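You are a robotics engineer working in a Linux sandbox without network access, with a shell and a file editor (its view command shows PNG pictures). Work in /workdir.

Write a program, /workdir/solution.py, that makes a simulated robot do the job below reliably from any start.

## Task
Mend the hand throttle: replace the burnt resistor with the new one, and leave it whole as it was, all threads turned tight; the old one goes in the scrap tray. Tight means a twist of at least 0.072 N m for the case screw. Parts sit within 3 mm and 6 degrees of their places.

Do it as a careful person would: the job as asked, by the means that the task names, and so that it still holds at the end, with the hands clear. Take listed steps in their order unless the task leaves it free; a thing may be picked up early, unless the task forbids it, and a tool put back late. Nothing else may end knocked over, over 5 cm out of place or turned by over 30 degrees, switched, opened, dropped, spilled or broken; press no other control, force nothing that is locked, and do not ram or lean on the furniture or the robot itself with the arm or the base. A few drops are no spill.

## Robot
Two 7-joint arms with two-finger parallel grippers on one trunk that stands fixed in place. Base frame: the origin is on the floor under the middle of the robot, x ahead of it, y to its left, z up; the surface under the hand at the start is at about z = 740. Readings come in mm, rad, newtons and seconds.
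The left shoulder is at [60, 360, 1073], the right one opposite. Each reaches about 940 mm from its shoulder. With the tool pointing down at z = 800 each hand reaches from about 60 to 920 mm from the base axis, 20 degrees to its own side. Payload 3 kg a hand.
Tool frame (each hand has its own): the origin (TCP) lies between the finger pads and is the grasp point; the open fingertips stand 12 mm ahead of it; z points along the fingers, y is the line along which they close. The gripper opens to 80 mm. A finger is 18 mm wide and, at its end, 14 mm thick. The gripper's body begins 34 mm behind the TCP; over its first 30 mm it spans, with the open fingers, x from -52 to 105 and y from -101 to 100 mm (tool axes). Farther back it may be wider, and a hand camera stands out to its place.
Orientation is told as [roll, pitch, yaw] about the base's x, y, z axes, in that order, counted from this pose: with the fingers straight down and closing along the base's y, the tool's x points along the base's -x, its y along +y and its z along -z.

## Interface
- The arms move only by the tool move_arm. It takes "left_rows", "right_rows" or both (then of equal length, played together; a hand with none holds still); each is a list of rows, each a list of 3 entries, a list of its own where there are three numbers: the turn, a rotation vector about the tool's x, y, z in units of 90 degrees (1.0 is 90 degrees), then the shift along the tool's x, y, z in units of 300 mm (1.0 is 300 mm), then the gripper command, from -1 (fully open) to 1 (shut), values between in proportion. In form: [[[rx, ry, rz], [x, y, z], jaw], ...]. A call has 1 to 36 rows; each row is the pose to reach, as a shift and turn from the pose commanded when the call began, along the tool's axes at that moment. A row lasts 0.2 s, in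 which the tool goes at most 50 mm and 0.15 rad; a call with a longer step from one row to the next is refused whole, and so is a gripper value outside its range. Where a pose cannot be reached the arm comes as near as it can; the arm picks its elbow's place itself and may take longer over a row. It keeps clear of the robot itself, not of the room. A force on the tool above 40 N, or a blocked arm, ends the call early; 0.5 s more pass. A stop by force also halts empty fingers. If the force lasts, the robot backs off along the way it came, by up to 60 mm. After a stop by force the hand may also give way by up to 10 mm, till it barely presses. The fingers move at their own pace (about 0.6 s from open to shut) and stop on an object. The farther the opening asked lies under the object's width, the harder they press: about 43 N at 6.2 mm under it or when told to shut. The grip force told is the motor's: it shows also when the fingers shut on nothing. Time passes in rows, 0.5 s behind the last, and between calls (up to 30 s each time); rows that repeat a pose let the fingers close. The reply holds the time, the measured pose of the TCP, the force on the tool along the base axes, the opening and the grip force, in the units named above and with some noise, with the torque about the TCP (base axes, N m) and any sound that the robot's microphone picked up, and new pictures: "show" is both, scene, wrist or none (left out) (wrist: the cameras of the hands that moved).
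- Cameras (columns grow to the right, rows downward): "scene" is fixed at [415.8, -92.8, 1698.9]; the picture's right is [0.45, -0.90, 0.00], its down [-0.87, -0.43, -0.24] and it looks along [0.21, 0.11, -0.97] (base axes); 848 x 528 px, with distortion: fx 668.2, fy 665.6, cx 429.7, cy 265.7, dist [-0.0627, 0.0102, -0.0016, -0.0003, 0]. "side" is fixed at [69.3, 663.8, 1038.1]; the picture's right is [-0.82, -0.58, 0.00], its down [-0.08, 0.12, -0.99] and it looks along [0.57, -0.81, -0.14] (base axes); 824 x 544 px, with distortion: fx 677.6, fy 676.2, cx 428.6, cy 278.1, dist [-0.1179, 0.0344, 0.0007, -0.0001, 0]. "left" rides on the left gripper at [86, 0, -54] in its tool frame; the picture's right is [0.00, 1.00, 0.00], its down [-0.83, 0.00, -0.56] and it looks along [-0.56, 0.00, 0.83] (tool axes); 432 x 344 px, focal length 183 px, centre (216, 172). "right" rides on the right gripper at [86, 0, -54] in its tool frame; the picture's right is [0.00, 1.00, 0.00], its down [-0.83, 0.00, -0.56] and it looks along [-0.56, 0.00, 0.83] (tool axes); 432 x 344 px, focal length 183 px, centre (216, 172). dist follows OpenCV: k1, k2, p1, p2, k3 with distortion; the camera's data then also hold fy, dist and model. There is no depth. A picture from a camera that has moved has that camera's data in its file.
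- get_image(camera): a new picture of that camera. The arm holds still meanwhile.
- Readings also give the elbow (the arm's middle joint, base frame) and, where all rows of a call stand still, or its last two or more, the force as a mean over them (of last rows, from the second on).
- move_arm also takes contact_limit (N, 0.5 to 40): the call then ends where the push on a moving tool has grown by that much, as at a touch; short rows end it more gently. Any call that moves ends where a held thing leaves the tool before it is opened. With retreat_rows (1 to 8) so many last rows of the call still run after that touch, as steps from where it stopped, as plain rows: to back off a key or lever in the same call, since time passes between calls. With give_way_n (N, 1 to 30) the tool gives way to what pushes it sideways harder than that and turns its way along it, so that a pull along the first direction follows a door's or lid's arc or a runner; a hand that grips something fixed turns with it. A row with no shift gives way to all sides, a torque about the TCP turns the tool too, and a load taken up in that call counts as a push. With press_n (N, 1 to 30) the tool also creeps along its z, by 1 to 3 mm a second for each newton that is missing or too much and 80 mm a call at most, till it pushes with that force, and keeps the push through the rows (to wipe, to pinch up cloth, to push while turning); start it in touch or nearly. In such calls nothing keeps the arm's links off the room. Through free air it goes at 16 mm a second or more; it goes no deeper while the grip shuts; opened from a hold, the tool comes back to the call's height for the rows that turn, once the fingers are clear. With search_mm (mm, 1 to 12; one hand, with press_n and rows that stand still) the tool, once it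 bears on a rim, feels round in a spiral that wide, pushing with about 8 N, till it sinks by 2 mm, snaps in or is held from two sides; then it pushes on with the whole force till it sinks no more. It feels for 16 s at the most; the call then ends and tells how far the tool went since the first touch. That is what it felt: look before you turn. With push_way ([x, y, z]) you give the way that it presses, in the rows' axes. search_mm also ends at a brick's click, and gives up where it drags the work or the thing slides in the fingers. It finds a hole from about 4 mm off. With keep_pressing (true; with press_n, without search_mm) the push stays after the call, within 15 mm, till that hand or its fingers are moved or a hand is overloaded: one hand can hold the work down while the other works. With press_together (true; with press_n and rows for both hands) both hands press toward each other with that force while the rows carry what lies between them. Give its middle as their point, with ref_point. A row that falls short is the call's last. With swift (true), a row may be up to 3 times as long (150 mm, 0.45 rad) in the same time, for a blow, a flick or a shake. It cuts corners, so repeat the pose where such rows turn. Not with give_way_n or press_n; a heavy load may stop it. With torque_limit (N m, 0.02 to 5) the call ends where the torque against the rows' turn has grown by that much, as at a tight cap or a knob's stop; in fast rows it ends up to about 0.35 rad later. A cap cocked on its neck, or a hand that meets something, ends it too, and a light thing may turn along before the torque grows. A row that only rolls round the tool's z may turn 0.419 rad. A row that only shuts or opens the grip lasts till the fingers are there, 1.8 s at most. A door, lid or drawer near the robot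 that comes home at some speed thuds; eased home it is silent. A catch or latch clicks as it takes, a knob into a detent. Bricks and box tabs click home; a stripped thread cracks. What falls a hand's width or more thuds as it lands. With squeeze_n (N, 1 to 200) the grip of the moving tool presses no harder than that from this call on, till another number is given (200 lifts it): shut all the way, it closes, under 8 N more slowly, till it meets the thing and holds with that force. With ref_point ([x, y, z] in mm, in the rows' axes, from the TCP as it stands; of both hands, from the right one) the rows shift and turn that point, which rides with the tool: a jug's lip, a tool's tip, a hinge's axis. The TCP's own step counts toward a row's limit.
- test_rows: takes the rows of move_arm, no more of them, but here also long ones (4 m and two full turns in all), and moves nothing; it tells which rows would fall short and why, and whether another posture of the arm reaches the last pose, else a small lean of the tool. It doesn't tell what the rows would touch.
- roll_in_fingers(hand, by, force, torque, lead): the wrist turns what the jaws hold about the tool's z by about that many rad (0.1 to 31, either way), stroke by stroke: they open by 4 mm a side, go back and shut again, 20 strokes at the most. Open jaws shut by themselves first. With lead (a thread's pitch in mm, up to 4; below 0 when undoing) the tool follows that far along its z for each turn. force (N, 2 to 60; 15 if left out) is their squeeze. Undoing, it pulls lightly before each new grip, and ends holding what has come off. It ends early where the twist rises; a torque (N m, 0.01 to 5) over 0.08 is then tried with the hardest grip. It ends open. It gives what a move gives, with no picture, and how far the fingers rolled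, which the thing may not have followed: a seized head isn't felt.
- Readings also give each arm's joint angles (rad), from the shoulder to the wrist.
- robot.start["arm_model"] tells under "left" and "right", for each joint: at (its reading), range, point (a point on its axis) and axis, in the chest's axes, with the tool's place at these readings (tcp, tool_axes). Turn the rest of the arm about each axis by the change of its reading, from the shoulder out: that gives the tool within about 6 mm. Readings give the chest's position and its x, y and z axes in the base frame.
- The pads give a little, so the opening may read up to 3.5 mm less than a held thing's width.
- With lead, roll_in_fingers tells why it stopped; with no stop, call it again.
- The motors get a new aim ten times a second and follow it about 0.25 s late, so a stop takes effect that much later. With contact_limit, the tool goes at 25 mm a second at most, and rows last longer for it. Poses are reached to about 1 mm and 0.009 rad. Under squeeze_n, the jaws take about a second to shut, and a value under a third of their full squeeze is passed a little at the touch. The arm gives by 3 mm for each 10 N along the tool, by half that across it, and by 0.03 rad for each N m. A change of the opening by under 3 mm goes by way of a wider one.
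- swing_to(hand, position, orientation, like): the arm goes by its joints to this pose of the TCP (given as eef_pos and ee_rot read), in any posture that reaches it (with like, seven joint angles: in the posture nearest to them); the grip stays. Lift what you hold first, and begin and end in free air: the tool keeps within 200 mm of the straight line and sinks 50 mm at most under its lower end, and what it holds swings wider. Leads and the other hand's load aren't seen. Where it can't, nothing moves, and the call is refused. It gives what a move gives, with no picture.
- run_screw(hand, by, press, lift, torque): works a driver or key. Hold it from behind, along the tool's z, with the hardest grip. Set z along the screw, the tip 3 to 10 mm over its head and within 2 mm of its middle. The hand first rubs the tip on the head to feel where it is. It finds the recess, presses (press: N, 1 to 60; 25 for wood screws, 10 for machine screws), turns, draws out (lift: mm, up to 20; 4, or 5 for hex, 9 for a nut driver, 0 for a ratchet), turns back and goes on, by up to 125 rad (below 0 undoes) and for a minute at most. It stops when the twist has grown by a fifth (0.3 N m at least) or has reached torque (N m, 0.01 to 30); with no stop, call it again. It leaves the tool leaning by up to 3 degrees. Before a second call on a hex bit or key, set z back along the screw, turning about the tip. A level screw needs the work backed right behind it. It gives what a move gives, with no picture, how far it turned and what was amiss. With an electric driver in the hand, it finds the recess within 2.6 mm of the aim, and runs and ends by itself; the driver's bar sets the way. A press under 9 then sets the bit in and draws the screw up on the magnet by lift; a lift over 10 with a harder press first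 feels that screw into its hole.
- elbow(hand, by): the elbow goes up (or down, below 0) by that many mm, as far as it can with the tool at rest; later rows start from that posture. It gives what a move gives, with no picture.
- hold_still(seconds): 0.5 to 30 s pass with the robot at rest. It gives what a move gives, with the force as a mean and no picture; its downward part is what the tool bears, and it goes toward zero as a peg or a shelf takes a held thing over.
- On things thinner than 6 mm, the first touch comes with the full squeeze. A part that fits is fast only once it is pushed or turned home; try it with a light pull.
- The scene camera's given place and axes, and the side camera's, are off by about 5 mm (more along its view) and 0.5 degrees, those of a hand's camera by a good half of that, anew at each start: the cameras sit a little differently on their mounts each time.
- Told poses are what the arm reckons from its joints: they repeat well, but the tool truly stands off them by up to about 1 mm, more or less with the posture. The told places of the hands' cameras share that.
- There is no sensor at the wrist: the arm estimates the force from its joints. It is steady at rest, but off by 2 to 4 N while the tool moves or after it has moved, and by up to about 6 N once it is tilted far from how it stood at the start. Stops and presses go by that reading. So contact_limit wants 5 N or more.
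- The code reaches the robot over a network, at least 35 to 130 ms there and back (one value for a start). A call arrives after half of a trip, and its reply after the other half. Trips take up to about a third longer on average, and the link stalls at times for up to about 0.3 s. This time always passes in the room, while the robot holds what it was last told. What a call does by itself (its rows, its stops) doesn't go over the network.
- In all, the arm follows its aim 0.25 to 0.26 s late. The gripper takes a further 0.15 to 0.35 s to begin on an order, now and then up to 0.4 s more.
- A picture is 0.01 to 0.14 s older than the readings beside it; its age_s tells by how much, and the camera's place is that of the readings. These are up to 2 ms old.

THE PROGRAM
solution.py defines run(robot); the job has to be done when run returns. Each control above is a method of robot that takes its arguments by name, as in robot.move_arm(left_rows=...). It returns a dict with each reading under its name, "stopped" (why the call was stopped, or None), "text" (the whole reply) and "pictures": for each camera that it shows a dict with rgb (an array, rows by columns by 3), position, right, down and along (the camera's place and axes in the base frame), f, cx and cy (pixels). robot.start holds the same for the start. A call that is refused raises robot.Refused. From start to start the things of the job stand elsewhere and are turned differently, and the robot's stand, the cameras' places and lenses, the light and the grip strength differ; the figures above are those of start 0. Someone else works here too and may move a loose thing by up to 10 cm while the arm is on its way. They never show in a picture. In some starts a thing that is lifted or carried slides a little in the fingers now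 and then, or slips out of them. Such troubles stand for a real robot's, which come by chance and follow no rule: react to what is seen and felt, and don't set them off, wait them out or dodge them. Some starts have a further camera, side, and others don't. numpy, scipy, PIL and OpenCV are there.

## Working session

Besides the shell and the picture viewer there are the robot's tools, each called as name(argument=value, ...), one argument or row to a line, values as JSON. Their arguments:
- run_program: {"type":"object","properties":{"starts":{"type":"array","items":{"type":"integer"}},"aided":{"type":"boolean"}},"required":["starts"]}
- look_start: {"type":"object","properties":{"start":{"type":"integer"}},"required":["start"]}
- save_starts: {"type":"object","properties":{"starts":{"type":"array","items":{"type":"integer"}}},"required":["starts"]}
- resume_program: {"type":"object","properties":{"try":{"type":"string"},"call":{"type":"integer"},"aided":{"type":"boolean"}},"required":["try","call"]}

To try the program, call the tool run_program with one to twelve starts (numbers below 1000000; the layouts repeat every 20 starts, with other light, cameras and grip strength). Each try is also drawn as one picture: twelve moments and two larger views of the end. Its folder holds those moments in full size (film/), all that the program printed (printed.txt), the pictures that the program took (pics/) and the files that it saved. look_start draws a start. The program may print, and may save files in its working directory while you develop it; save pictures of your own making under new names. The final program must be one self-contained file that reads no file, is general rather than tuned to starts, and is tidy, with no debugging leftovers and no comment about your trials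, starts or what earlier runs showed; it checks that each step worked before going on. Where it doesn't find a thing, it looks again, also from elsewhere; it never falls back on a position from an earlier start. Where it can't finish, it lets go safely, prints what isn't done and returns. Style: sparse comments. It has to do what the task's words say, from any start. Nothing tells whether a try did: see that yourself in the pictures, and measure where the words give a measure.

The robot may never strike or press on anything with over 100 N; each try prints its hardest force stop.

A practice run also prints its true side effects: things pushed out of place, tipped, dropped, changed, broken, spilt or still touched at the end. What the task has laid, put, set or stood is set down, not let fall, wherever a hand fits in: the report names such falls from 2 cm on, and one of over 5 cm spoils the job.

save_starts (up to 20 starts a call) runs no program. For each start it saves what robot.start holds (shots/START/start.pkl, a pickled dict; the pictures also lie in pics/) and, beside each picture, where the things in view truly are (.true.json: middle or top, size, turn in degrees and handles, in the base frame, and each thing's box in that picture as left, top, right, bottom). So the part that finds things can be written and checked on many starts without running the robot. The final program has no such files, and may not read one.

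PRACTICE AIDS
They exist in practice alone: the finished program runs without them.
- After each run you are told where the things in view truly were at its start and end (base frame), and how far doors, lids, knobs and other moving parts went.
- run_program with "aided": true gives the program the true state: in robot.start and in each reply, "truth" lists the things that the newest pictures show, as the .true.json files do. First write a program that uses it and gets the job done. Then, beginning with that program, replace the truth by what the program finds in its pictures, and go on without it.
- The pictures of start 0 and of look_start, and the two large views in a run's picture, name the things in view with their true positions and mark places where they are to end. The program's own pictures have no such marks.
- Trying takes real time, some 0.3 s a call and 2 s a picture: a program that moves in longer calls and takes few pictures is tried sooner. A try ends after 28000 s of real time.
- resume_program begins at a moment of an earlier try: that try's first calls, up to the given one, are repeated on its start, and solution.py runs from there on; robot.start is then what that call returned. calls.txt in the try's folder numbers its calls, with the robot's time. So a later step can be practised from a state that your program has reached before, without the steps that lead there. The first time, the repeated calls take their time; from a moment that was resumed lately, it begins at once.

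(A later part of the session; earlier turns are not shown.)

```bash
cd /workdir; ls; ls runs | tail -8; wc -l src/*.py; cat dev/build.sh; cat dev/e20.py; cat dev/res.py | head -60
```

```text
__pycache__
dev
log.txt
m0.png
m1.png
m2.png
m3.png
m4.png
mont.py
pics
runs
shots
solution.py
src
start0
z.png
026_start29
026_start30
026_start37
026_start38
026_start39
026_start7
027_start24
028_start24
  171 src/s1_head.py
   76 src/s2_models.py
  242 src/s3_view.py
  233 src/s4_arm.py
  221 src/s5_job.py
  240 src/s6_parts.py
  261 src/s7_screws.py
 1444 total
#!/bin/bash
# build.sh [extra dev files...] ; "final" builds the clean program
cd /workdir
if [ "$1" = final ]; then cat src/s[0-9]_*.py > solution.py; else cat src/s[0-9]_*.py $(for f in "$@"; do echo dev/$f; done) dev/tail.py > solution.py; fi
python3 -m py_compile solution.py && wc -l solution.py


def run(robot):
    job = Job(robot); _restore(job)
    job.hole = level((658, 370, 0), -2)
    slack = [SCREWS[1]]
    job.tighten_with_driver(slack)
    print(slack)
    job.clear_hands()


def _restore(job):
    job.left.floor = 746.100; job.left.trim[:] = [2.453, 0.069, -1.378, -0.045, -0.246, -0.077]; job.left.aim = job.left.pose
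    job.right.floor = 746.501; job.right.trim[:] = [-1.048, 0.309, 2.713, -0.146, 0.152, -0.122]; job.right.aim = job.right.pose
    job.case = level([638.75, 78.39, 0.0], -2.4)
```

```bash
cd /workdir; cat src/s7_screws.py
```

```text
class Job(Handling):
    """The screws, and the order of the work."""

    def over_screw(self, arm, place, rise):
        """The tool's pose with the fingertips that high above the cover on either side of a screw."""
        return downward(self.case((*place, COVER_TOP + TIP + rise)), attitude(arm.aim)[2])

    def screw_arm(self, place):
        return self.use(self.arms_for(downward(self.case((*place, COVER_TOP + TIP))))[0])

    def feel_cover(self, arm, place):
        """The cover's height beside a screw, against its nominal height."""
        self.find_case(arm, THROTTLE)
        arm.open_on_the_way(15)
        arm.travel(self.over_screw(arm, place, 14), 55)
        base = arm.touch(self.over_screw(arm, place, 0))
        arm.go(self.over_screw(arm, place, 14))
        return base

    def head_rise(self, arm, place, base):
        """How far a screw's head stands above its seated height, by touch."""
        arm.grip(0)
        rise = arm.touch(self.over_screw(arm, place, HEAD_TOP - COVER_TOP + 2.5), doubt=4) + 2.5
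        arm.go(self.over_screw(arm, place, 14))
        return rise - base

    def straddle(self, arm, place, height):
        arm.grip(15)
        target = self.over_screw(arm, place, height + 1.3)
        arm.go(target.raised(6))
        arm.go(arm.steer(target), pace=4)

    def spin(self, arm, place, base, rise, goal):
        """Turns a screw with the fingers from one height of its head to another."""
        way = np.sign(rise - goal)
        arm.roll(arm.roll_room()[int(way < 0)])
        self.straddle(arm, place, base + rise)
        left_over = abs(rise - goal) / PITCH * 2 * np.pi
        while left_over > 0.3:
            angle = min(left_over, abs(arm.roll_room()[int(way > 0)]))
            left_over -= angle
            sunk = rise - np.clip(rise - way * angle / (2 * np.pi) * PITCH, 0, THREAD)
            rise -= sunk
            if arm.stroke(way * angle, sunk, back=left_over > 0.3):
                break
        arm.grip(15)
        arm.go(self.over_screw(arm, place, 14))

    def turn_screw(self, place, goal, done):
        """Spins a screw until its head is felt at a height that will do. Returns the arm and the cover's height."""
        arm = self.screw_arm(place)
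        for _ in range(4):
            base = self.feel_cover(arm, place)
            self.spin(arm, place, base, float(np.clip(self.head_rise(arm, place, base), 0, THREAD)), goal)
            if done(self.head_rise(arm, place, base)):
                return arm, base
        raise Trouble("a screw would not turn in its thread")

    def undo_screws(self):
        """Runs the screws out and rocks them free of their last thread. They stay in the cover."""
        for place in SCREWS:
            arm, base = self.turn_screw(place, THREAD + 0.8, lambda rise: rise > THREAD - 0.9)
            arm.roll(arm.roll_room()[1] - 2.2)
            self.straddle(arm, place, base + THREAD - 0.3)
            arm.rock()
            arm.grip(15)
            arm.go(arm.aim.raised(10))

    def take_cover_off(self):
        tries = []

        def arrived(arm, pose):
            if tries and self.at_home(COVER, pose):
                self.undo_screws()
                self.use(arm)
            tries.append(pose)
            return COVER.lies_on_board(pose)

        def lifted(arm, pose):
            """Looks from a step aside whether the case has stayed. If it hangs from the cover, puts both back."""
            if not self.at_home(COVER, pose):
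                return True
            above = arm.aim.raised(10)
            arm.go(above, above.shifted((0, 50 * arm.sign, 0)), pace=20)
            view, cover = arm.look(), arm.pose * arm.held
            view.hide([cover(corners) for corners, _ in COVER.pieces])
            if fit([view], CASE.pieces, self.case, (4, 4, 0, 0, 0, 3), (5, 3, 2))[1] > 0.4:
                return True
            arm.go(above, pace=20)
            self.lower(arm, pose, (), 1)
            self.release(arm)
            return False

        self.seen[COVER] = self.case
        self.bring(COVER, self.home_arms(COVER), arrived, lifted=lifted)

    def tighten_by_hand(self, place):
        """Returns whether the fingers were strong enough to bring a seated screw up to its twist."""
        if max(arm.strength for arm in self.arms) < FIRM_GRIP:
            return False
        arm = self.screw_arm(place)
        base = self.feel_cover(arm, place)
        arm.roll(arm.roll_room()[0] + 1.0)
        self.straddle(arm, place, base)
        stopped = arm.tool("roll_in_fingers", by=6.0, force=60, lead=0.01, torque=TWIST)
        arm.jaw = 1 - arm.opening / 40
        arm.go(downward(arm.aim.p + 14 * UP, attitude(arm.aim)[2]))
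        return "torque asked" in (stopped or "")

    def hover(self, arm, point, height):
        """Holds the tool upright with the screwdriver's tip above a point."""
        tool = downward((0, 0, 0), self.case.yaw)
        arm.travel(tool.shifted(point + height * UP - tool(arm.held.p)), 0, pace=30)

    def find_tip(self, arm, view):
        tip = view.tool * arm.held
        pose, match = best(fit([view], DRIVER_TIP, tip.nudged((x, y, 0, 0, 0, 0)), (12, 8, 0, 0, 0, 0), (6, 3, 2))
                           for x, y in product((0, -6, 6), repeat=2))
        if match > 0.5:
            point = view.tool.inverse(pose.p)
            axis = np.cross(UP, point / length(point))
            arm.held = Pose(point, turn(np.degrees(axis)) @ FINGERS_DOWN)

    def gauge_driver(self, arm):
        """Measures where the tip of the held screwdriver is: how far down by touching the board, the rest by eye."""
        bare = self.case((-10, 95, 0))
        self.hover(arm, bare, 24)
        arm.feel(arm.aim.raised(-34))
        arm.held.p *= arm.pose.p[2] / arm.held.p[2]
        self.hover(arm, bare, 24)
        self.find_tip(arm, arm.look())

    def see_hole(self, view):
        pose, match = fit([view], BLOCK_HOLE, self.hole, (8, 8, 0, 0, 0, 0), (8, 4, 2))
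        if match > 0.6:
            self.hole = pose

    def take_driver(self, arm, driver):
        tool = downward(driver.p, self.case.yaw)
        self.hole = level(driver.p * (1, 1, 0), self.case.yaw)
        arm.open_on_the_way(60)
        arm.travel(tool.raised(45))
        arm.pinch(tool, DRIVER_WIDTH, 28)
        arm.load, arm.held = DRIVER, Pose(SHANK * UP, FINGERS_DOWN)
        arm.go(arm.aim.raised(BLOCK_TOP + 25), pace=7)
        self.see_hole(arm.look())

    def swing_upright(self, arm):
        """Turns the screwdriver in a light grip until it points along the fingers, with its tip against the block."""
        along, _, ahead = (arm.held * LYING)(-UP) - arm.held.p
        side, lean = np.sign(along), np.degrees(np.arccos(ahead)) - 33
        upright = self.hole * downward((0, -side * (BLOCK_SIDE + 2.5), SHANK + 9), -90)
        tilted = upright.nudged((0, 0, 0, 0, -side * lean, 0))
        start = tilted.shifted(self.hole.R @ (0, -side * 55, 0))
        arm.travel(start, 0, pace=20)
        arm.grip(0, squeeze_n=8)
        arm.go(tilted, upright, pace=5)
        arm.grip(0, squeeze_n=200)
        arm.load, arm.held = DRIVER, Pose(SHANK * UP, FINGERS_DOWN)
        arm.go(Pose(start.p, upright.R))

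    def drive(self, arm, place):
        """Returns whether the screwdriver has brought a screw up to its twist."""
        self.gauge_driver(arm)
        head = self.case((*place, HEAD_TOP))
        self.hover(arm, head, 20)
        if arm.feel(arm.steer(arm.aim.raised(-14))) > 2:
            arm.go(arm.aim.raised(25))
            return False
        stopped = arm.tool("run_screw", by=7.0, press=10, lift=4, torque=TWIST + 0.02)
        arm.go(arm.aim.raised(15))
        return "twist" in (stopped or "")

    def return_driver(self, arm):
        """Stands the screwdriver in its block. Once its tip is well inside the hole, any stop is the bottom."""
        self.gauge_driver(arm)
        self.hover(arm, self.hole.p, BLOCK_TOP + 25)
        view = arm.look()
        self.find_tip(arm, view)
        self.see_hole(view)
        place = level(self.hole.p, (arm.aim * arm.held).yaw)
        arm.go((place * arm.held.inverse).raised(BLOCK_TOP + 22))
        if self.lower(arm, place, (BLOCK_TOP + 3, BLOCK_TOP - 10), 0, BLOCK_TOP):
            arm.width += 12
            arm.let_go(45)
        else:
            arm.go(arm.aim.raised(30))

    def tighten_with_driver(self, slack):
        """Tightens the slack screws and puts the screwdriver back, picking it up again whenever it falls."""
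        arm, failed, drives = self.use(self.left), [], 4 + len(slack)
        self.find_case(arm, THROTTLE)
        for _ in range(18):
            try:
                if arm.load and slack and drives:
                    drives -= 1
                    if self.drive(arm, slack[0]):
                        slack.pop(0)
                elif arm.load:
                    self.return_driver(arm)
                elif driver := self.find_driver(self.use(arm)):
                    if not (slack and drives) and driver.p[2] < SHANK + 7:
                        return
                    self.take_driver(arm, driver)
                elif self.hole:
                    finder, pose = self.locate(FALLEN, [arm], trusted=False)
                    self.handle(finder, FALLEN, pose, [arm], self.swing_upright, failed)
                else:
                    raise Trouble("the screwdriver was not found")
            except Miss:
                if not arm.holds():
                    arm.let_go(45)
        raise Trouble("the screwdriver would not go back into its block")

    def tighten_screws(self):
        for place in SCREWS:
            self.turn_screw(place, -0.9, lambda rise: rise < 0.7)
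        slack = [place for place in SCREWS if not self.tighten_by_hand(place)]
        if slack:
            self.tighten_with_driver(slack)
        if slack:
            raise Trouble("a screw could not be brought up to its twist")

    def get_ready(self):
        self.find_throttle()
        self.calibrate(self.right)
        self.calibrate(self.left)
        self.find_driver(self.left)

    def steps(self):
        return [("find the throttle", self.get_ready),
                ("undo the screws", self.undo_screws),
                ("take the cover off", self.take_cover_off),
                ("take the trigger out", self.take_trigger_out),
                ("scrap the burnt resistor", self.scrap_burnt),
                ("fit the new resistor", self.fit_new),
                ("put the trigger back", lambda: self.put_back(TRIGGER, stages=(22, 13))),
                ("put the cover back", lambda: self.put_back(COVER, stages=(15, 6), press=2)),
                ("tighten the screws", self.tighten_screws),
                ("set the trigger straight", lambda: self.set_trigger(THROTTLE))]

    def clear_hands(self):
        for arm in self.arms:
            with suppress(Trouble, self.robot.Refused):
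                if arm.load:
                    self.recover(arm)
                arm.park()


def run(robot):
    job = Job(robot)
    steps = job.steps()
    try:
        while steps:
            steps[0][1]()
            steps.pop(0)
    except (Trouble, robot.Refused) as trouble:
        print(f"Stopped because {trouble}. Not done: {', '.join(name for name, _ in steps)}.")
    job.clear_hands()
```

```bash
cd /workdir; cat src/s1_head.py src/s2_models.py
```

```text
"""Mends the hand throttle: opens it, swaps the resistor, closes it and tightens its screws."""
from contextlib import suppress
from dataclasses import dataclass
from itertools import chain, product

import cv2
import numpy as np
from scipy.optimize import least_squares
from scipy.spatial.transform import Rotation

UP = np.array([0.0, 0.0, 1.0])
FINGERS_DOWN = np.diag([-1.0, 1.0, -1.0])


class Trouble(Exception):
    """A step that could not be done."""


class Miss(Trouble):
    """A move that went wrong and may be tried again."""


class Pose:
    """A rigid frame. Calling it maps points from that frame to its parent."""

    def __init__(self, p=(0, 0, 0), R=None):
        self.p = np.array(p, float)
        self.R = np.eye(3) if R is None else np.array(R, float)

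    def __call__(self, points):
        return np.asarray(points, float) @ self.R.T + self.p

    def __mul__(self, other):
        return Pose(self(other.p), self.R @ other.R)

    @property
    def inverse(self):
        return Pose(-self.p @ self.R, self.R.T)

    @property
    def yaw(self):
        return np.degrees(np.arctan2(self.R[1, 0], self.R[0, 0]))

    @property
    def lean(self):
        return np.degrees(np.arccos(min(1.0, abs(self.R[2, 2]))))

    def shifted(self, by):
        return Pose(self.p + by, self.R)

    def raised(self, by):
        return self.shifted(by * UP)

    def nudged(self, step):
        """Shifts (mm) and turns (degrees) along and about the frame's own axes."""
        return self * Pose(step[:3], turn(step[3:]))


def turn(degrees):
    return Rotation.from_rotvec(np.radians(degrees)).as_matrix()


def level(p, yaw=0.0):
    return Pose(p, turn(yaw * UP))


def downward(p, yaw=0.0, tilt=(0.0, 0.0)):
    """A tool pose with the fingers down, turned by yaw and then tilted about x and y."""
    return Pose(p, turn((*tilt, 0.0)) @ turn(yaw * UP) @ FINGERS_DOWN)


def attitude(tool):
    """The two tilt angles and the yaw from which downward builds this tool pose."""
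    axis = np.cross(-UP, tool.R[:, 2])
    tilt = axis * tool.lean / max(length(axis), 1e-9)
    return np.array([tilt[0], tilt[1], Pose(R=turn(tilt).T @ tool.R @ FINGERS_DOWN).yaw])


def wrap(degrees, period=360):
    return (degrees + period / 2) % period - period / 2


def length(vector):
    return float(np.linalg.norm(vector))


def distance_to(pose, others):
    """How far it is along the board from a pose to the nearest of the others."""
    return min((length((pose.p - other.p)[:2]) for other in others), default=np.inf)


def circle(x, y, radius, corners=20):
    angles = np.arange(corners) * 2 * np.pi / corners
    return np.column_stack([x + radius * np.cos(angles), y + radius * np.sin(angles)])


def slot(start, end, radius):
    return np.vstack([circle(*start, radius, 12), circle(*end, radius, 12)])


def rectangle(x0, x1, y0, y1):
    return np.array([(x0, y0), (x1, y0), (x1, y1), (x0, y1)], float)


def rounded(x, y, radius):
    return np.vstack([circle(a * (x - radius), b * (y - radius), radius, 16) for a, b in product((-1, 1), repeat=2)])


def prism(outline, *heights):
    return np.array([(x, y, z) for z in heights for x, y in outline], float)


def lathe(*rings):
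    """A round piece, from its (height, radius) pairs."""
    return np.vstack([prism(circle(0, 0, radius), z) for z, radius in rings])


def rod(x0, x1, radius):
    return lathe((x0, radius), (x1, radius))[:, [2, 0, 1]]


def rim(outline, z, step=3.0):
    """Points along a closed outline."""
    sides = [np.linspace(a, b, int(length(np.subtract(b, a)) / step) + 2) for a, b in zip(outline, np.roll(outline, -1, 0))]
    return prism(np.vstack(sides), z)


@dataclass(eq=False)
class Grip:
    """Where the tool is when it holds a part, and how wide the part is there."""
    tool: Pose
    width: float
    fitting: bool = True


@dataclass(eq=False)
class Part:
    """A thing's shape as convex pieces with their colours, and how it lies, is gripped and is fitted."""
    name: str
    pieces: list
    rest: float = 0.0
    period: float = 360
    slack: tuple = (20, 20, 20, 30, 30, 30)
    grips: tuple = ()
    home: Pose = None
    probes: tuple = ()
    heights: tuple = (0,)
    viewing_height: float = 70
    sure_match: float = 0.75

    def __post_init__(self):
        self.corners = np.vstack([corners for corners, _ in self.pieces])
        self.middle = (self.corners.min(0) + self.corners.max(0)) / 2

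    def flat(self, pose):
        return level((*pose.p[:2], self.rest), pose.yaw)

    def swollen(self, pose):
        return np.vstack([pose(self.corners) + step for step in product((-1.5, 1.5), repeat=3)])

    def lies_on_board(self, pose):
        return abs(pose.p[2] - self.rest) < 0.1 and pose.lean < 0.1

    def in_hand(self, tool, pose):
        """The part's pose in the tool's frame. A rod's top is taken to be the side that faces the palm."""
        held = tool.inverse * pose
        if self.period == 180:
            axis = held.R[:, 0]
            side = np.cross(axis, UP) / length(axis[:2])
            held.R = np.column_stack([axis, side, np.cross(axis, side)])
        return held


# Lengths are in mm and heights count from the top of the work board.
BOARD_TOP = 746.0
TIP = 12.0
CARRY = 31.0
MARGIN = 7.5
FINGER = (prism(rectangle(-10, 10, -1, 15), -9, TIP),
          np.vstack([prism(rectangle(-11, 11, 5, 17), -2), prism(rectangle(-14, 14, 12, 32), -36)]))
PALM = prism(rectangle(-52, 105, -101, 100), -34)
MOUNT_SPREAD = (3, 3, 4, 0.4, 0.4, 0.4)
CALIBRATION_VIEWS = ((-170, 85, 10, 50), (-90, 75, 45, -40), (50, 110, 0, -60), (0, 85, 25, 0))

# The throttle's own frame: x from the handle to the head, y to the trigger's side.
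OUTLINES = ([(27, -44.6), (83.1, -46.1), (91.3, -38), (91.3, 37.3), (83.3, 45.5), (29.2, 45.5), (25.8, 42.3), (25.4, -4.2)],
            [(27, -44.6), (25.4, -4.2), (-52.2, -16.5), (-60.3, -24.7), (-60.3, -48.2), (-50.8, -55.1)])
WORK_AREA = rectangle(-175, 160, -420, 420)
OUTLINE = np.array(OUTLINES[0] + OUTLINES[1][2:])
SEAM, COVER_TOP, HEAD_TOP = 13.0, 29.0, 33.0
SCREWS = ((37.5, 35.8), (-36.4, -33.2))
PITCH, THREAD = 0.8, 5.0
TWIST = 0.09
FIRM_GRIP = 28.0
PIVOT = level((38.3, 11.7, 3.0), -2.0)
SEAT = level((71.5, 0.0, 13.6), 90.0)
STOP_TOP = 17.0
CASE_TOPS = np.vstack([rim(OUTLINE, SEAM), *(prism(circle(*place, 6.5), 23) for place in SCREWS),
                       prism(circle(*PIVOT.p[:2], 2), 22), *(rim(rectangle(65, 78, y - 1, y + 1), STOP_TOP) for y in (-27, 27)),
                       *(rim(rectangle(62, 81, y - 2.5, y + 2.5), 15) for y in (-21.5, 21.5))])
BLADE = ((-6, 0.5), (-20, 1.5), (-32.1, 5), (-41.3, 12.7))
BLADE_PINCH = downward((-39.5, 11.2, 12 + TIP), -40)


def shell(bottom, top):
    return [(prism(outline, bottom, top), "green") for outline in OUTLINES]


THROTTLE = Part("throttle", shell(0, COVER_TOP - 0.6))
CASE = Part("case", shell(0, SEAM) + [(rod(-72, -59, 5) + (0, -37.1, 7.2), "black")]
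            + [(prism(circle(*place, 6.5), 3, 23), None) for place in SCREWS])
COVER = Part("cover", shell(SEAM, COVER_TOP - 0.6), rest=-SEAM, home=Pose(), heights=(0, 13, 22), viewing_height=90,
             grips=(Grip(downward((-3, -28.6, COVER_TOP - 7.5 + TIP), 7.5), 38.6),),
             probes=[((*place, COVER_TOP), 15, 9) for place in SCREWS])
TRIGGER = Part("trigger", [(lathe((0, 7.25), (22.4, 7.25)), "black")]
               + [(prism(slot(start, end, 3.15), 0.5, 17.5), "black") for start, end in zip(BLADE, BLADE[1:])]
               + [(prism(np.vstack([circle(5, -0.7, 3), circle(34.9, -5, 4)]), 20.2, 21.7), "copper")],
               home=PIVOT, heights=(0, 10), grips=(Grip(downward((-22, 2.3, 11.5 + TIP), 168.6), 6.2),),
               probes=[(PIVOT((0, 0, 22.1)), 0, 7)])

BY_THE_ENDS = Grip(downward((0, 0, TIP - 0.5), 90), 49.0)
BY_THE_SIDES = tuple(Grip(downward((x, 0, TIP - 3)), 11.8, fitting=False) for x in (-3, 14, -14))
RESISTOR = dict(rest=6.4, period=180, slack=(20, 20, 20, 0, 30, 30), home=SEAT, heights=(0, 7, 15), probes=[(SEAT((0, 0, 6.8)), 0, 2)])
NEW = Part("new resistor", [(rod(-21, 21, 5.9), "white"), (rod(-25, -21, 6.3), "warm"), (rod(21, 25, 6.3), "warm")],
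           grips=(BY_THE_ENDS, *BY_THE_SIDES), **RESISTOR)
BURNT = Part("burnt resistor", [(rod(-25, -8, 6.1), "brown"), (rod(8, 25, 6.1), "brown"), (rod(-8, 8, 6.1), "black")],
             grips=(*BY_THE_SIDES, BY_THE_ENDS), **RESISTOR)

TRAY = Part("scrap tray", [(np.vstack([prism(rounded(51, 38, 6), 0), prism(rounded(54.8, 42, 8), 20.2)]), "red")],
            period=180, slack=(20, 20, 0, 0, 0, 30), viewing_height=100, sure_match=0.62)
TRAY_FLOOR = 4.0

# The screwdriver's frame has its origin in the handle, where it is gripped.
SHANK = 74.0
DRIVER_WIDTH, DRIVER_TOP = 32.0, 97.0
DRIVER = Part("screwdriver", [(lathe((-21.5, 12.4), (-10, 16.4), (12, 17)), "black"), (lathe((-30.5, 13), (-21.5, 13)), "yellow"),
                              (lathe((12, 17), (17.5, 14.2), (20.5, 6.6)), "yellow")], rest=SHANK, period=1)
DRIVER_TIP = [(lathe((0, 1), (3, 2.5), (12, 2.5)), "black"), (lathe((12, 2.5), (43, 2.5)), None)]
LYING = Pose(R=turn((0, -84, 0)))
FALLEN = Part("fallen screwdriver", [(LYING(corners), colour) for corners, colour in DRIVER.pieces]
              + [(LYING(corners - SHANK * UP), colour) for corners, colour in DRIVER_TIP],
              rest=17, slack=(20, 20, 20, 0, 30, 30), heights=(0, 15), viewing_height=90, sure_match=0.6,
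              grips=(Grip(downward((0, 0, 0), 180, (0, -24)), DRIVER_WIDTH),))
BLOCK_TOP, BLOCK_SIDE = 35.0, 22.0
BLOCK_HOLE = [(lathe((BLOCK_TOP, 3.3)), "dark")]
```

```bash
cd /workdir; cat src/s3_view.py
```

```text
def ramp(values, low, high):
    return np.clip((values - low) / (high - low), 0, 1).astype(np.float32)


def sample(image, pixels):
    pixels = np.nan_to_num(pixels).clip(-9999, 9999).astype(np.float32)
    return cv2.remap(image, pixels[..., 0], pixels[..., 1], cv2.INTER_LINEAR)


def paint(mask, pixels, value=1):
    hull = cv2.convexHull(np.round(pixels.clip(-9999, 9999) * 16).astype(np.int32))
    cv2.fillConvexPoly(mask, hull, value, shift=4)


class View:
    """A picture with its camera, and colours taken relative to the blue work board."""

    def __init__(self, picture, floor, trim=None, tool=None, opening=0.0):
        self.picture, self.tool = picture, tool
        self.trim = np.zeros(6) if trim is None else trim
        u, _, vt = np.linalg.svd(np.array([picture[k] for k in ("right", "down", "along")]).T)
        self.told = Pose(picture["position"], u @ vt).raised(-floor)
        rgb = picture["rgb"].astype(np.float32)
        self.clear = np.zeros(rgb.shape[:2], np.float32)
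        self.clear[2:-2, 2:-2] = 1
        if tool is not None:
            self.clear[int(0.92 * len(rgb)):] = 0
            self.hide([tool((piece + (0, opening / 2, 0)) * (1, side, 1)) for side in (-1, 1) for piece in FINGER])
        red, green, blue = rgb.transpose(2, 0, 1)
        board = (blue > 1.04 * red) & (green > 1.04 * red) & (green < 1.12 * blue) & (green > 80) & (self.clear > 0)
        self.rgb = rgb / (np.median(rgb[board], 0) if board.sum() > 500 else np.float32((140, 165, 180)))
        self.maps = {}

    def hide(self, pieces):
        for points in pieces:
            paint(self.clear, self.project(points), 0)

    def camera(self, trim=None):
        return self.told.nudged(self.trim if trim is None else trim)

    def project(self, points, trim=None):
        seen = self.camera(trim).inverse(points)
        depth = np.maximum(seen[..., 2], 1.0)
        x, y = seen[..., 0] / depth, seen[..., 1] / depth
        lens = self.picture
        if lens.get("dist") is not None:
            k1, k2, p1, p2, k3 = lens["dist"]
            r2 = np.minimum(x * x + y * y, 1.0)
            scale = 1 + r2 * (k1 + r2 * (k2 + r2 * k3))
            x, y = (x * scale + 2 * p1 * x * y + p2 * (r2 + 2 * x * x),
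                    y * scale + 2 * p2 * x * y + p1 * (r2 + 2 * y * y))
        return np.stack([lens["cx"] + lens["f"] * x, lens["cy"] + lens.get("fy", lens["f"]) * y], -1)

    def colour(self, name):
        """How much each pixel looks like the named material, from 0 to 1."""
        if not self.maps:
            red, green, blue = cv2.GaussianBlur(self.rgb, (0, 0), 0.6).transpose(2, 0, 1)
            light = (red + green + blue) / 3
            warmth = (red - blue) / (light + 0.08)
            greenness = (green - np.maximum(red, blue)) / (light + 0.08)
            redness = (red - 2 * green + blue) / (light + 0.08)
            plain = ramp(greenness, 0.3, 0.05)
            dull = plain * ramp(redness, 0.6, 0.3)
            self.maps = {
                "green": 1 - plain,
                "red": ramp(redness, 0.6, 1.1),
                "black": ramp(light, 0.55, 0.3) * dull,
                "warm": ramp(warmth, 0.1, 0.4) * plain,
                "white": ramp(warmth, 0.08, 0.2) * ramp(warmth, 0.8, 0.6) * ramp(light, 0.5, 0.75),
                "copper": ramp(warmth, 0.1, 0.25) * ramp(light, 0.45, 0.7) * plain,
                "brown": ramp(warmth, 0.15, 0.35) * ramp(light, 1.0, 0.7) * dull,
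                "yellow": ramp(warmth, 0.35, 0.55) * ramp(redness, -0.02, -0.12) * plain,
                "dark": ramp(light, 0.8, 0.3),
                "board": ramp(warmth, 0.25, 0.12) * plain * ramp(light, 0.15, 0.3),
            }
        return self.maps[name]


def silhouette(view, model, pose):
    """Points on the visible outline of a model's convex pieces, with pixels, outward normals and colours."""
    hulls, found = [], []
    for corners, _ in model:
        pixels = view.project(pose(corners))
        order = cv2.convexHull(pixels.astype(np.float32), returnPoints=False)[:, 0]
        edges = np.roll(pixels[order], -1, 0) - pixels[order]
        spans = np.linalg.norm(edges, axis=1) + 1e-9
        normals = edges[:, ::-1] * (1, -1) / spans[:, None]
        normals *= np.sign(np.sum(normals * (pixels[order] - pixels.mean(0))))
        hulls.append((corners[order], pixels[order], spans, normals))
    for k, (corners, _, spans, normals) in enumerate(hulls):
        if model[k][1] is None:
            continue
        ends = np.cumsum(spans)
        marks = np.linspace(0, ends[-1], int(np.clip(ends[-1] / 3, 16, 200)), endpoint=False) + 0.01
        edge = np.searchsorted(ends, marks).clip(0, len(ends) - 1)
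        left = (ends[edge] - marks)[:, None] / spans[edge, None]
        points = corners[edge] * left + np.roll(corners, -1, 0)[edge] * (1 - left)
        pixels, outward = view.project(pose(points)), normals[edge]
        keep = sample(view.clear, pixels + np.reshape([-3, 0, 3], (3, 1, 1)) * outward).min(0) > 0.9
        for other, (_, rim, _, rim_normals) in enumerate(hulls):
            if other != k:
                beyond = (pixels + 1.5 * outward) @ rim_normals.T - np.sum(rim * rim_normals, 1)
                keep &= beyond.max(1) > 0.5
        if keep.any():
            found.append((points[keep], pixels[keep], outward[keep], model[k][1]))
    return found


def find_edges(view, pixels, normals, colour, reach):
    """For each outline pixel, how far outward the colour really ends and how clear that edge is."""
    offsets = np.arange(-2 * reach - 8, 2 * reach + 9) / 2
    line = pixels[:, None] + offsets[:, None] * normals[:, None]
    lines = [line + side * normals[:, None, ::-1] * (1, -1) for side in (-1, 0, 1)]
    strength = sum(sample(view.colour(colour), each) for each in lines) / 3
    step = cv2.filter2D(strength, -1, np.float32([[1, 1, 1, 1, 1, 0, -1, -1, -1, -1, -1]]) / 5)
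    step *= cv2.erode(sample(view.clear, line), np.ones((1, 7), np.uint8))
    rough = (step * np.exp(-0.3 * (offsets / reach) ** 2) * (abs(offsets) <= reach)).argmax(1)
    rows = np.arange(len(pixels))
    rgb = sum(sample(view.rgb, each) for each in lines) / 3
    contrast = rgb[rows, (rough - 5).clip(0)] - rgb[rows, rough + 5]
    slope = -np.gradient(np.einsum("ijk,ik->ij", rgb, contrast), axis=1)
    slope = np.maximum(slope, 0) ** 3 * (abs(offsets - offsets[rough, None]) <= 2) + 1e-12
    return slope @ offsets / slope.sum(1), ramp(step[rows, rough], 0.15, 0.5)


def fit(views, model, pose, slack=(5, 5, 0, 0, 0, 5), reach=(6, 3, 2), trim=None):
    """Fits a model's outline to pictures. Returns its pose and the share of the outline that matches.

    slack: how far the pose may be off along and about its own axes, 0 for fixed.
    trim: a camera's mounting error, to be fitted too and updated in place.
    """
    spread = np.concatenate([slack, np.zeros(6) if trim is None else MOUNT_SPREAD])
    free = np.flatnonzero(spread)
    state = np.concatenate([np.zeros(6), np.zeros(6) if trim is None else trim])
    match = 0.0
    for radius in reach:
        edges = []
        for view in views:
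            for points, pixels, normals, colour in silhouette(view, model, pose.nudged(state[:6])):
                offsets, weights = find_edges(view, pixels, normals, colour, radius)
                edges.append((view, points, pixels + offsets[:, None] * normals, normals, weights))
        if sum(edge[4].sum() for edge in edges) < 5:
            return pose, 0.0
        weights = np.concatenate([edge[4] for edge in edges])

        def misses(values):
            state[free] = values
            placed, mount = pose.nudged(state[:6]), None if trim is None else state[6:]
            return np.concatenate([np.sum((view.project(placed(points), mount) - seen) * normals, 1)
                                   for view, points, seen, normals, _ in edges])

        def cost(values):
            stray = 3 * values / spread[free]
            return np.concatenate([np.arcsinh(misses(values) * 5 / radius) * weights, stray * np.hypot(1, stray / 2)])

        solution = least_squares(cost, state[free].copy(), loss="soft_l1", max_nfev=20).x
        match = float(np.mean((abs(misses(solution)) < 1.2) & (weights > 0.3)))
        if trim is not None:
            trim[:] = state[6:]
    return pose.nudged(state[:6]), match


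def best(fits):
    return max(fits, key=lambda each: each[1])


def inside(outline, points, margin=0.0):
    outline = np.float32(outline)
    return np.array([cv2.pointPolygonTest(outline, (float(x), float(y)), True) > -margin for x, y in points[:, :2]], bool)


def ground(centre, span, cell):
    """A square grid of points on the board."""
    steps = np.arange(-span, span + cell / 2, cell)
    x, y = np.meshgrid(centre[0] + steps, centre[1] + steps)
    return np.stack([x, y, np.zeros_like(x)], -1)


def from_above(view, points, colour, heights):
    """A colour's strength over the points, at each of the heights."""
    pixels = [view.project(points + z * UP) for z in heights]
    return np.array([sample(view.colour(colour) * view.clear, each) for each in pixels])


def spot(view, part, centre, span, height=None, count=3):
    """Rough places of a part that lies level within span of the centre, the likeliest first."""
    radius = np.linalg.norm(part.corners[:, :2], axis=1).max()
    cell = float(np.clip(radius / 25, 1.5, 3))
    size = int((radius + 12) / cell)
    points = ground(centre, span, cell) + (part.rest if height is None else height) * UP
    shown = [(corners, colour, corners[:, 2].min() + np.ptp(corners[:, 2]) * np.array([0.15, 0.85]))
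             for corners, colour in part.pieces if colour]
    layers = [from_above(view, points, colour, heights).min(0) for _, colour, heights in shown]
    around = 0.3 * from_above(view, points, "board", shown[0][2]).max(0) - layers[0]
    scores, yaws = np.full(points.shape[:2], -9.0), np.zeros(points.shape[:2])
    for yaw in np.arange(0, part.period, 7.5):
        masks = np.zeros((len(shown), 2 * size + 1, 2 * size + 1), np.float32)
        for mask, (corners, _, _) in zip(masks, shown):
            paint(mask, level((0, 0, 0), yaw)(corners)[:, :2] / cell + size)
        distance = cv2.distanceTransform(np.uint8(masks.max(0) == 0), cv2.DIST_L2, 3) * cell
        ring = np.float32((distance > 4) & (distance < 11))
        score = cv2.filter2D(around, -1, ring / ring.sum(), borderType=cv2.BORDER_CONSTANT)
        for layer, mask in zip(layers, masks):
            score += cv2.filter2D(layer, -1, mask / masks.sum(), borderType=cv2.BORDER_CONSTANT)
        yaws[score > scores] = yaw
        scores = np.maximum(scores, score)
    places = []
    while len(places) < count and scores.max() > 0.45:
        at = np.unravel_index(scores.argmax(), scores.shape)
        places.append((level(points[at], yaws[at]), float(scores[at])))
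        scores[np.linalg.norm(points - points[at], axis=-1) < max(20, radius / 2)] = -9
    return places


def bare_board(views, points, taken, ignored=None):
    """Which points of a grid are outside the taken patches and show nothing but board or the ignored piece."""
    bare = np.zeros(points.shape[:2], bool)
    for view in views:
        board = view.colour("board") * view.clear
        if ignored is not None:
            paint(board, view.project(ignored))
        bare |= np.min([sample(board, view.project(points + z * UP)) for z in (1, 14)], 0) > 0.5
    bare = cv2.medianBlur(np.uint8(bare), 3)
    for patch in taken:
        paint(bare, (patch - points[0, 0])[:, :2] / length(points[0, 1] - points[0, 0]), 0)
    return bare


def clearance(views, centre, taken, ignored):
    """A function that tells how far points are from anything but bare board."""
    cell = 2.0
    points = ground(centre, 400, cell)
    bare = cv2.copyMakeBorder(bare_board(views, points, taken, ignored)[1:-1, 1:-1], 1, 1, 1, 1, cv2.BORDER_CONSTANT)
    distance = cv2.distanceTransform(bare, cv2.DIST_L2, 5) * cell

    def at(places):
        index = np.round((places[..., :2] - points[0, 0, :2]) / cell).astype(int).clip(0, len(points) - 1)
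        return distance[index[..., 1], index[..., 0]]

    return at
```

```bash
cd /workdir; cat src/s4_arm.py
```

```text
class Arm:
    """One arm with its camera. Heights count from the board as this arm has felt it."""

    def __init__(self, robot, readings, posts, side):
        self.robot, self.readings, self.posts, self.side = robot, readings, posts, side
        self.sign = 1 if side == "left" else -1
        self.model = robot.start["arm_model"][side]
        self.floor = BOARD_TOP
        self.trim = np.zeros(6)
        self.aim = self.pose
        self.jaw = 1 - min(self.opening, 80) / 40
        self.load = self.held = None
        self.width = self.strength = 0.0

    def read(self, name):
        return self.readings[f"{self.side}_{name}"]

    @property
    def opening(self):
        return self.read("opening")

    @property
    def pose(self):
        rotation = Rotation.from_euler("xyz", self.read("ee_rot")).as_matrix()
        return Pose(self.read("eef_pos"), rotation @ FINGERS_DOWN).raised(-self.floor)

    @property
    def shoulder(self):
        chest = Pose(self.readings["chest position"], np.transpose(self.readings["chest axes"]))
        return chest(self.model["point"][0]) - self.floor * UP

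    def bearing(self, tool):
        return np.degrees(np.arctan2(*(tool.p - self.shoulder)[1::-1]))

    def winding(self, tool):
        """How far a tool pose turns the last joint from the middle of its range, in degrees."""
        return wrap(attitude(tool)[2] - self.bearing(tool) + self.sign * 52)

    def spare(self, tool):
        """By how many mm a tool pose is within reach."""
        axis = tool.R[:, 2]
        to_flange = tool.p - 207 * axis - self.shoulder
        along = to_flange @ axis
        return 719 - np.hypot(along, length(to_flange - along * axis) - 88)

    def reaches(self, tool):
        return self.spare(tool) > 8 and abs(self.winding(tool)) < 140

    def within_reach(self, tool, spare=20):
        """The pose drawn toward the shoulder as far as needed."""
        inward = (self.shoulder - tool.p) * (1, 1, 0)
        return tool.shifted(inward / length(inward) * 1.1 * max(0.0, spare - self.spare(tool)))

    def roll_room(self):
        """How far the tool can still roll backward (below 0) and forward, in rad."""
        low, high = self.model["range"][6]
        angle = self.read("joint angles")[6]
        return sorted((self.sign * (angle - high + 0.15), self.sign * (angle - low - 0.15)))

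    def call(self, name, **arguments):
        reply = getattr(self.robot, name)(**arguments)
        self.readings.update(reply)
        return reply["stopped"]

    def tool(self, name, **arguments):
        """Runs one of the robot's own routines with this hand."""
        stopped = self.call(name, hand=self.side, **arguments)
        self.aim = self.pose
        return stopped

    def play(self, rows, **options):
        """Plays rows of (turn in rad, shift in mm, jaw) and keeps track of the commanded pose."""
        scaled = [[(np.array(spin) * 2 / np.pi).tolist(), (np.array(shift) / 300).tolist(), float(jaw)]
                  for spin, shift, jaw in rows]
        stopped = self.call("move_arm", **{f"{self.side}_rows": scaled}, **options)
        spin, shift, self.jaw = rows[-1]
        end = self.aim * Pose(shift, turn(np.degrees(spin)))
        if not stopped:
            self.aim = end
        elif "row's line" in stopped:
            way = (end.p - self.aim.p) / max(length(shift), 1e-6)
            self.aim = self.aim.shifted(way * ((self.pose.p - self.aim.p) @ way))
        else:
            self.aim = self.pose
        if self.load and not self.holds():
            raise Miss(f"the {self.load.name} slipped out of the fingers")
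        return stopped

    def holds(self):
        return self.load is not None and self.opening > self.width - 3.5

    def move(self, *poses, pace=45, **options):
        """Goes through the poses in straight lines. Returns why it was stopped, if it was."""
        here = np.concatenate([self.aim.p, attitude(self.aim)])
        wound = self.bearing(self.aim) + self.sign * np.degrees(self.read("joint angles")[6])
        here[5] = wound + wrap(here[5] - wound)
        path = [here]
        for pose in poses:
            there = np.concatenate([pose.p, attitude(pose)])
            if abs(wrap(there[5] - path[-1][5])) < 20:
                there[5] = path[-1][5] + wrap(there[5] - path[-1][5])
            else:
                there[5] = self.bearing(pose) - self.sign * 52 + self.winding(pose)
            change = there - path[-1]
            steps = int(max(length(change[:3]) / pace, length(change[3:]) / 8)) + 1
            path += list(path[-1] + np.outer(np.arange(1, steps + 1) / steps, change))
        while len(path) > 1:
            count = sum(np.cumprod([abs(state[5] - path[0][5]) < 165 for state in path[1:37]]))
            steps = [self.aim.inverse * downward(state[:3], state[5], state[3:5]) for state in path[1:count + 1]]
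            stopped = self.play([(Rotation.from_matrix(step.R).as_rotvec(), step.p, self.jaw) for step in steps], **options)
            if stopped:
                return stopped
            path = path[count:]
        return None

    def go(self, *poses, pace=45):
        """A move through free air, which has to arrive."""
        stopped = self.move(*poses, pace=pace)
        miss = self.aim.inverse * self.pose
        share = 1.0 if length(miss.p) > 3 else 0.15
        self.aim = self.aim.nudged(share * np.concatenate([miss.p, Rotation.from_matrix(miss.R).as_rotvec(degrees=True)]))
        if stopped:
            raise Miss(f"the {self.side} arm was stopped: {stopped}")

    def headroom(self, start, end):
        """The height at which first the palm and then the fingers pass over the upright screwdriver."""
        gap = min(distance_to(Pose(place), self.posts) for place in np.linspace(start.p, end.p, 30))
        return 0 if gap > 135 else DRIVER_TOP - 27 if gap > 95 else DRIVER_TOP + 20

    def travel(self, target, height=60, pace=45):
        """Up, across at no less than the height, and down."""
        start = self.aim
        if not self.load and length((target.p - start.p)[:2]) > 260:
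            height = max(height, 130)
        height = max(height, start.p[2], target.p[2], self.headroom(start, target))
        corners = [self.within_reach(pose.raised(height - pose.p[2]), 2) for pose in (start, target) if pose.p[2] < height - 1]
        self.go(*corners, target, pace=pace)

    def park(self):
        """Takes the hand out of the way, and there brings back the elbow, which creeps sideways in work."""
        place = downward(self.shoulder * (1, 1, 0) + (360, self.sign * 30, 250))
        if length(place.p - self.aim.p) < 20:
            return
        self.travel(place, 150)
        joints = list(self.read("joint angles"))
        if abs(joints[2]) > 0.1 and length(place.p - self.pose.p) < 20 and not self.load:
            bearing = float(np.radians(self.bearing(place)))
            joints[6] += bearing - joints[0] - joints[2]
            joints[0], joints[2], joints[4] = bearing, 0.0, 0.0
            with suppress(self.robot.Refused):
                self.tool("swing_to", position=self.read("eef_pos"), orientation=self.read("ee_rot"), like=joints)

    def feel(self, target, expected=0.0):
        """Goes slowly to the target or a touch. Returns how far short of the target the tool is.

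        A stop earlier than expected counts only if it comes twice at the same place.
        """
        way = (target.p - self.aim.p) / max(length(target.p - self.aim.p), 1e-6)
        short = np.inf
        for _ in range(5):
            before = short
            stopped = self.move(target, pace=2.2, contact_limit=6)
            short = (target.p - self.pose.p) @ way
            if not stopped or short < expected or before - short < 0.6:
                break
        return short

    def steer(self, target):
        """The target, set off against the sideways error that the arm shows at present."""
        return target.shifted(((self.aim.p - self.pose.p) * (1, 1, 0)).clip(-1, 1))

    def touch(self, target, doubt=3.0):
        """The height by which the fingertips meet something above (+) or below (-) the target."""
        self.go(target.raised(doubt + 2))
        short = self.feel(target.raised(-doubt - 3), expected=doubt + 4)
        return short - doubt - 3

    def grip(self, opening, **options):
        self.play([((0, 0, 0), (0, 0, 0), 1 - opening / 40)], **options)

    def open_on_the_way(self, opening):
        self.jaw = 1 - opening / 40

    def roll(self, angle):
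        steps = int(abs(angle) / 0.41) + 1
        return self.play([((0, 0, angle * k / steps), (0, 0, 0), self.jaw) for k in range(1, steps + 1)])

    def stroke(self, angle, sink, back=True):
        """Shuts on a screw head, rolls and sinks with it, lets go and rolls back."""
        steps, loose = int(abs(angle) / 0.415) + 1, self.jaw
        rows = [((0, 0, angle * k / steps), (0, 0, sink * k / steps), 1) for k in (*range(steps + 1), steps)]
        rows += [((0, 0, angle * k / steps), (0, 0, sink), loose) for k in range(steps, -1 if back else steps - 1, -1)]
        return self.play(rows, squeeze_n=200)

    def rock(self):
        """Shuts on a screw head, bears down a little, and rolls it forth and further back."""
        steps = (0, 1, 2, 3, 4, 4, *range(3, -4, -1))
        self.grip(0, squeeze_n=200)
        self.play([((0, 0, 0.41 * step), (0, 0, 1.0), 1) for step in steps])

    def pinch(self, tool, width, margin=MARGIN):
        """Comes down on either side of a thing and shuts on it."""
        axis, self.width = tool.R[:, 2], width
        self.open_on_the_way(width + margin)
        self.travel(tool.shifted(-30 * axis), 55)
        self.go(tool.shifted(-15 * axis))
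        if self.feel(self.steer(tool)) > 2.5:
            raise Miss("the fingers met something on their way down")
        self.grip(0, squeeze_n=200)
        if abs(self.opening - width) > 1.5 + 0.08 * width:
            raise Miss("the fingers did not close on what they should")
        self.width = self.opening
        self.strength = max(self.strength, self.read("grip_force"))

    def let_go(self, rise=25):
        """Opens a little and draws back along the fingers."""
        self.load = None
        if self.jaw == 1:
            self.grip(max(self.opening, self.width) + MARGIN)
        self.go(self.aim.shifted(-rise * self.aim.R[:, 2]), pace=10)

    def look(self):
        picture = self.robot.get_image(camera=self.side)["pictures"][self.side]
        return View(picture, self.floor, self.trim, self.pose, self.opening)

    def look_at(self, point, yaw=0.0, height=70, ahead=25, aside=0):
        """Takes a picture of a point from above, with the fingers out of its way."""
        self.open_on_the_way(80)
        tool = self.within_reach(downward((point[0], point[1], height), yaw) * Pose((-ahead, aside, 0)))
        self.travel(tool.raised(max(0, self.headroom(tool, tool) - height)))
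        return self.look()
```

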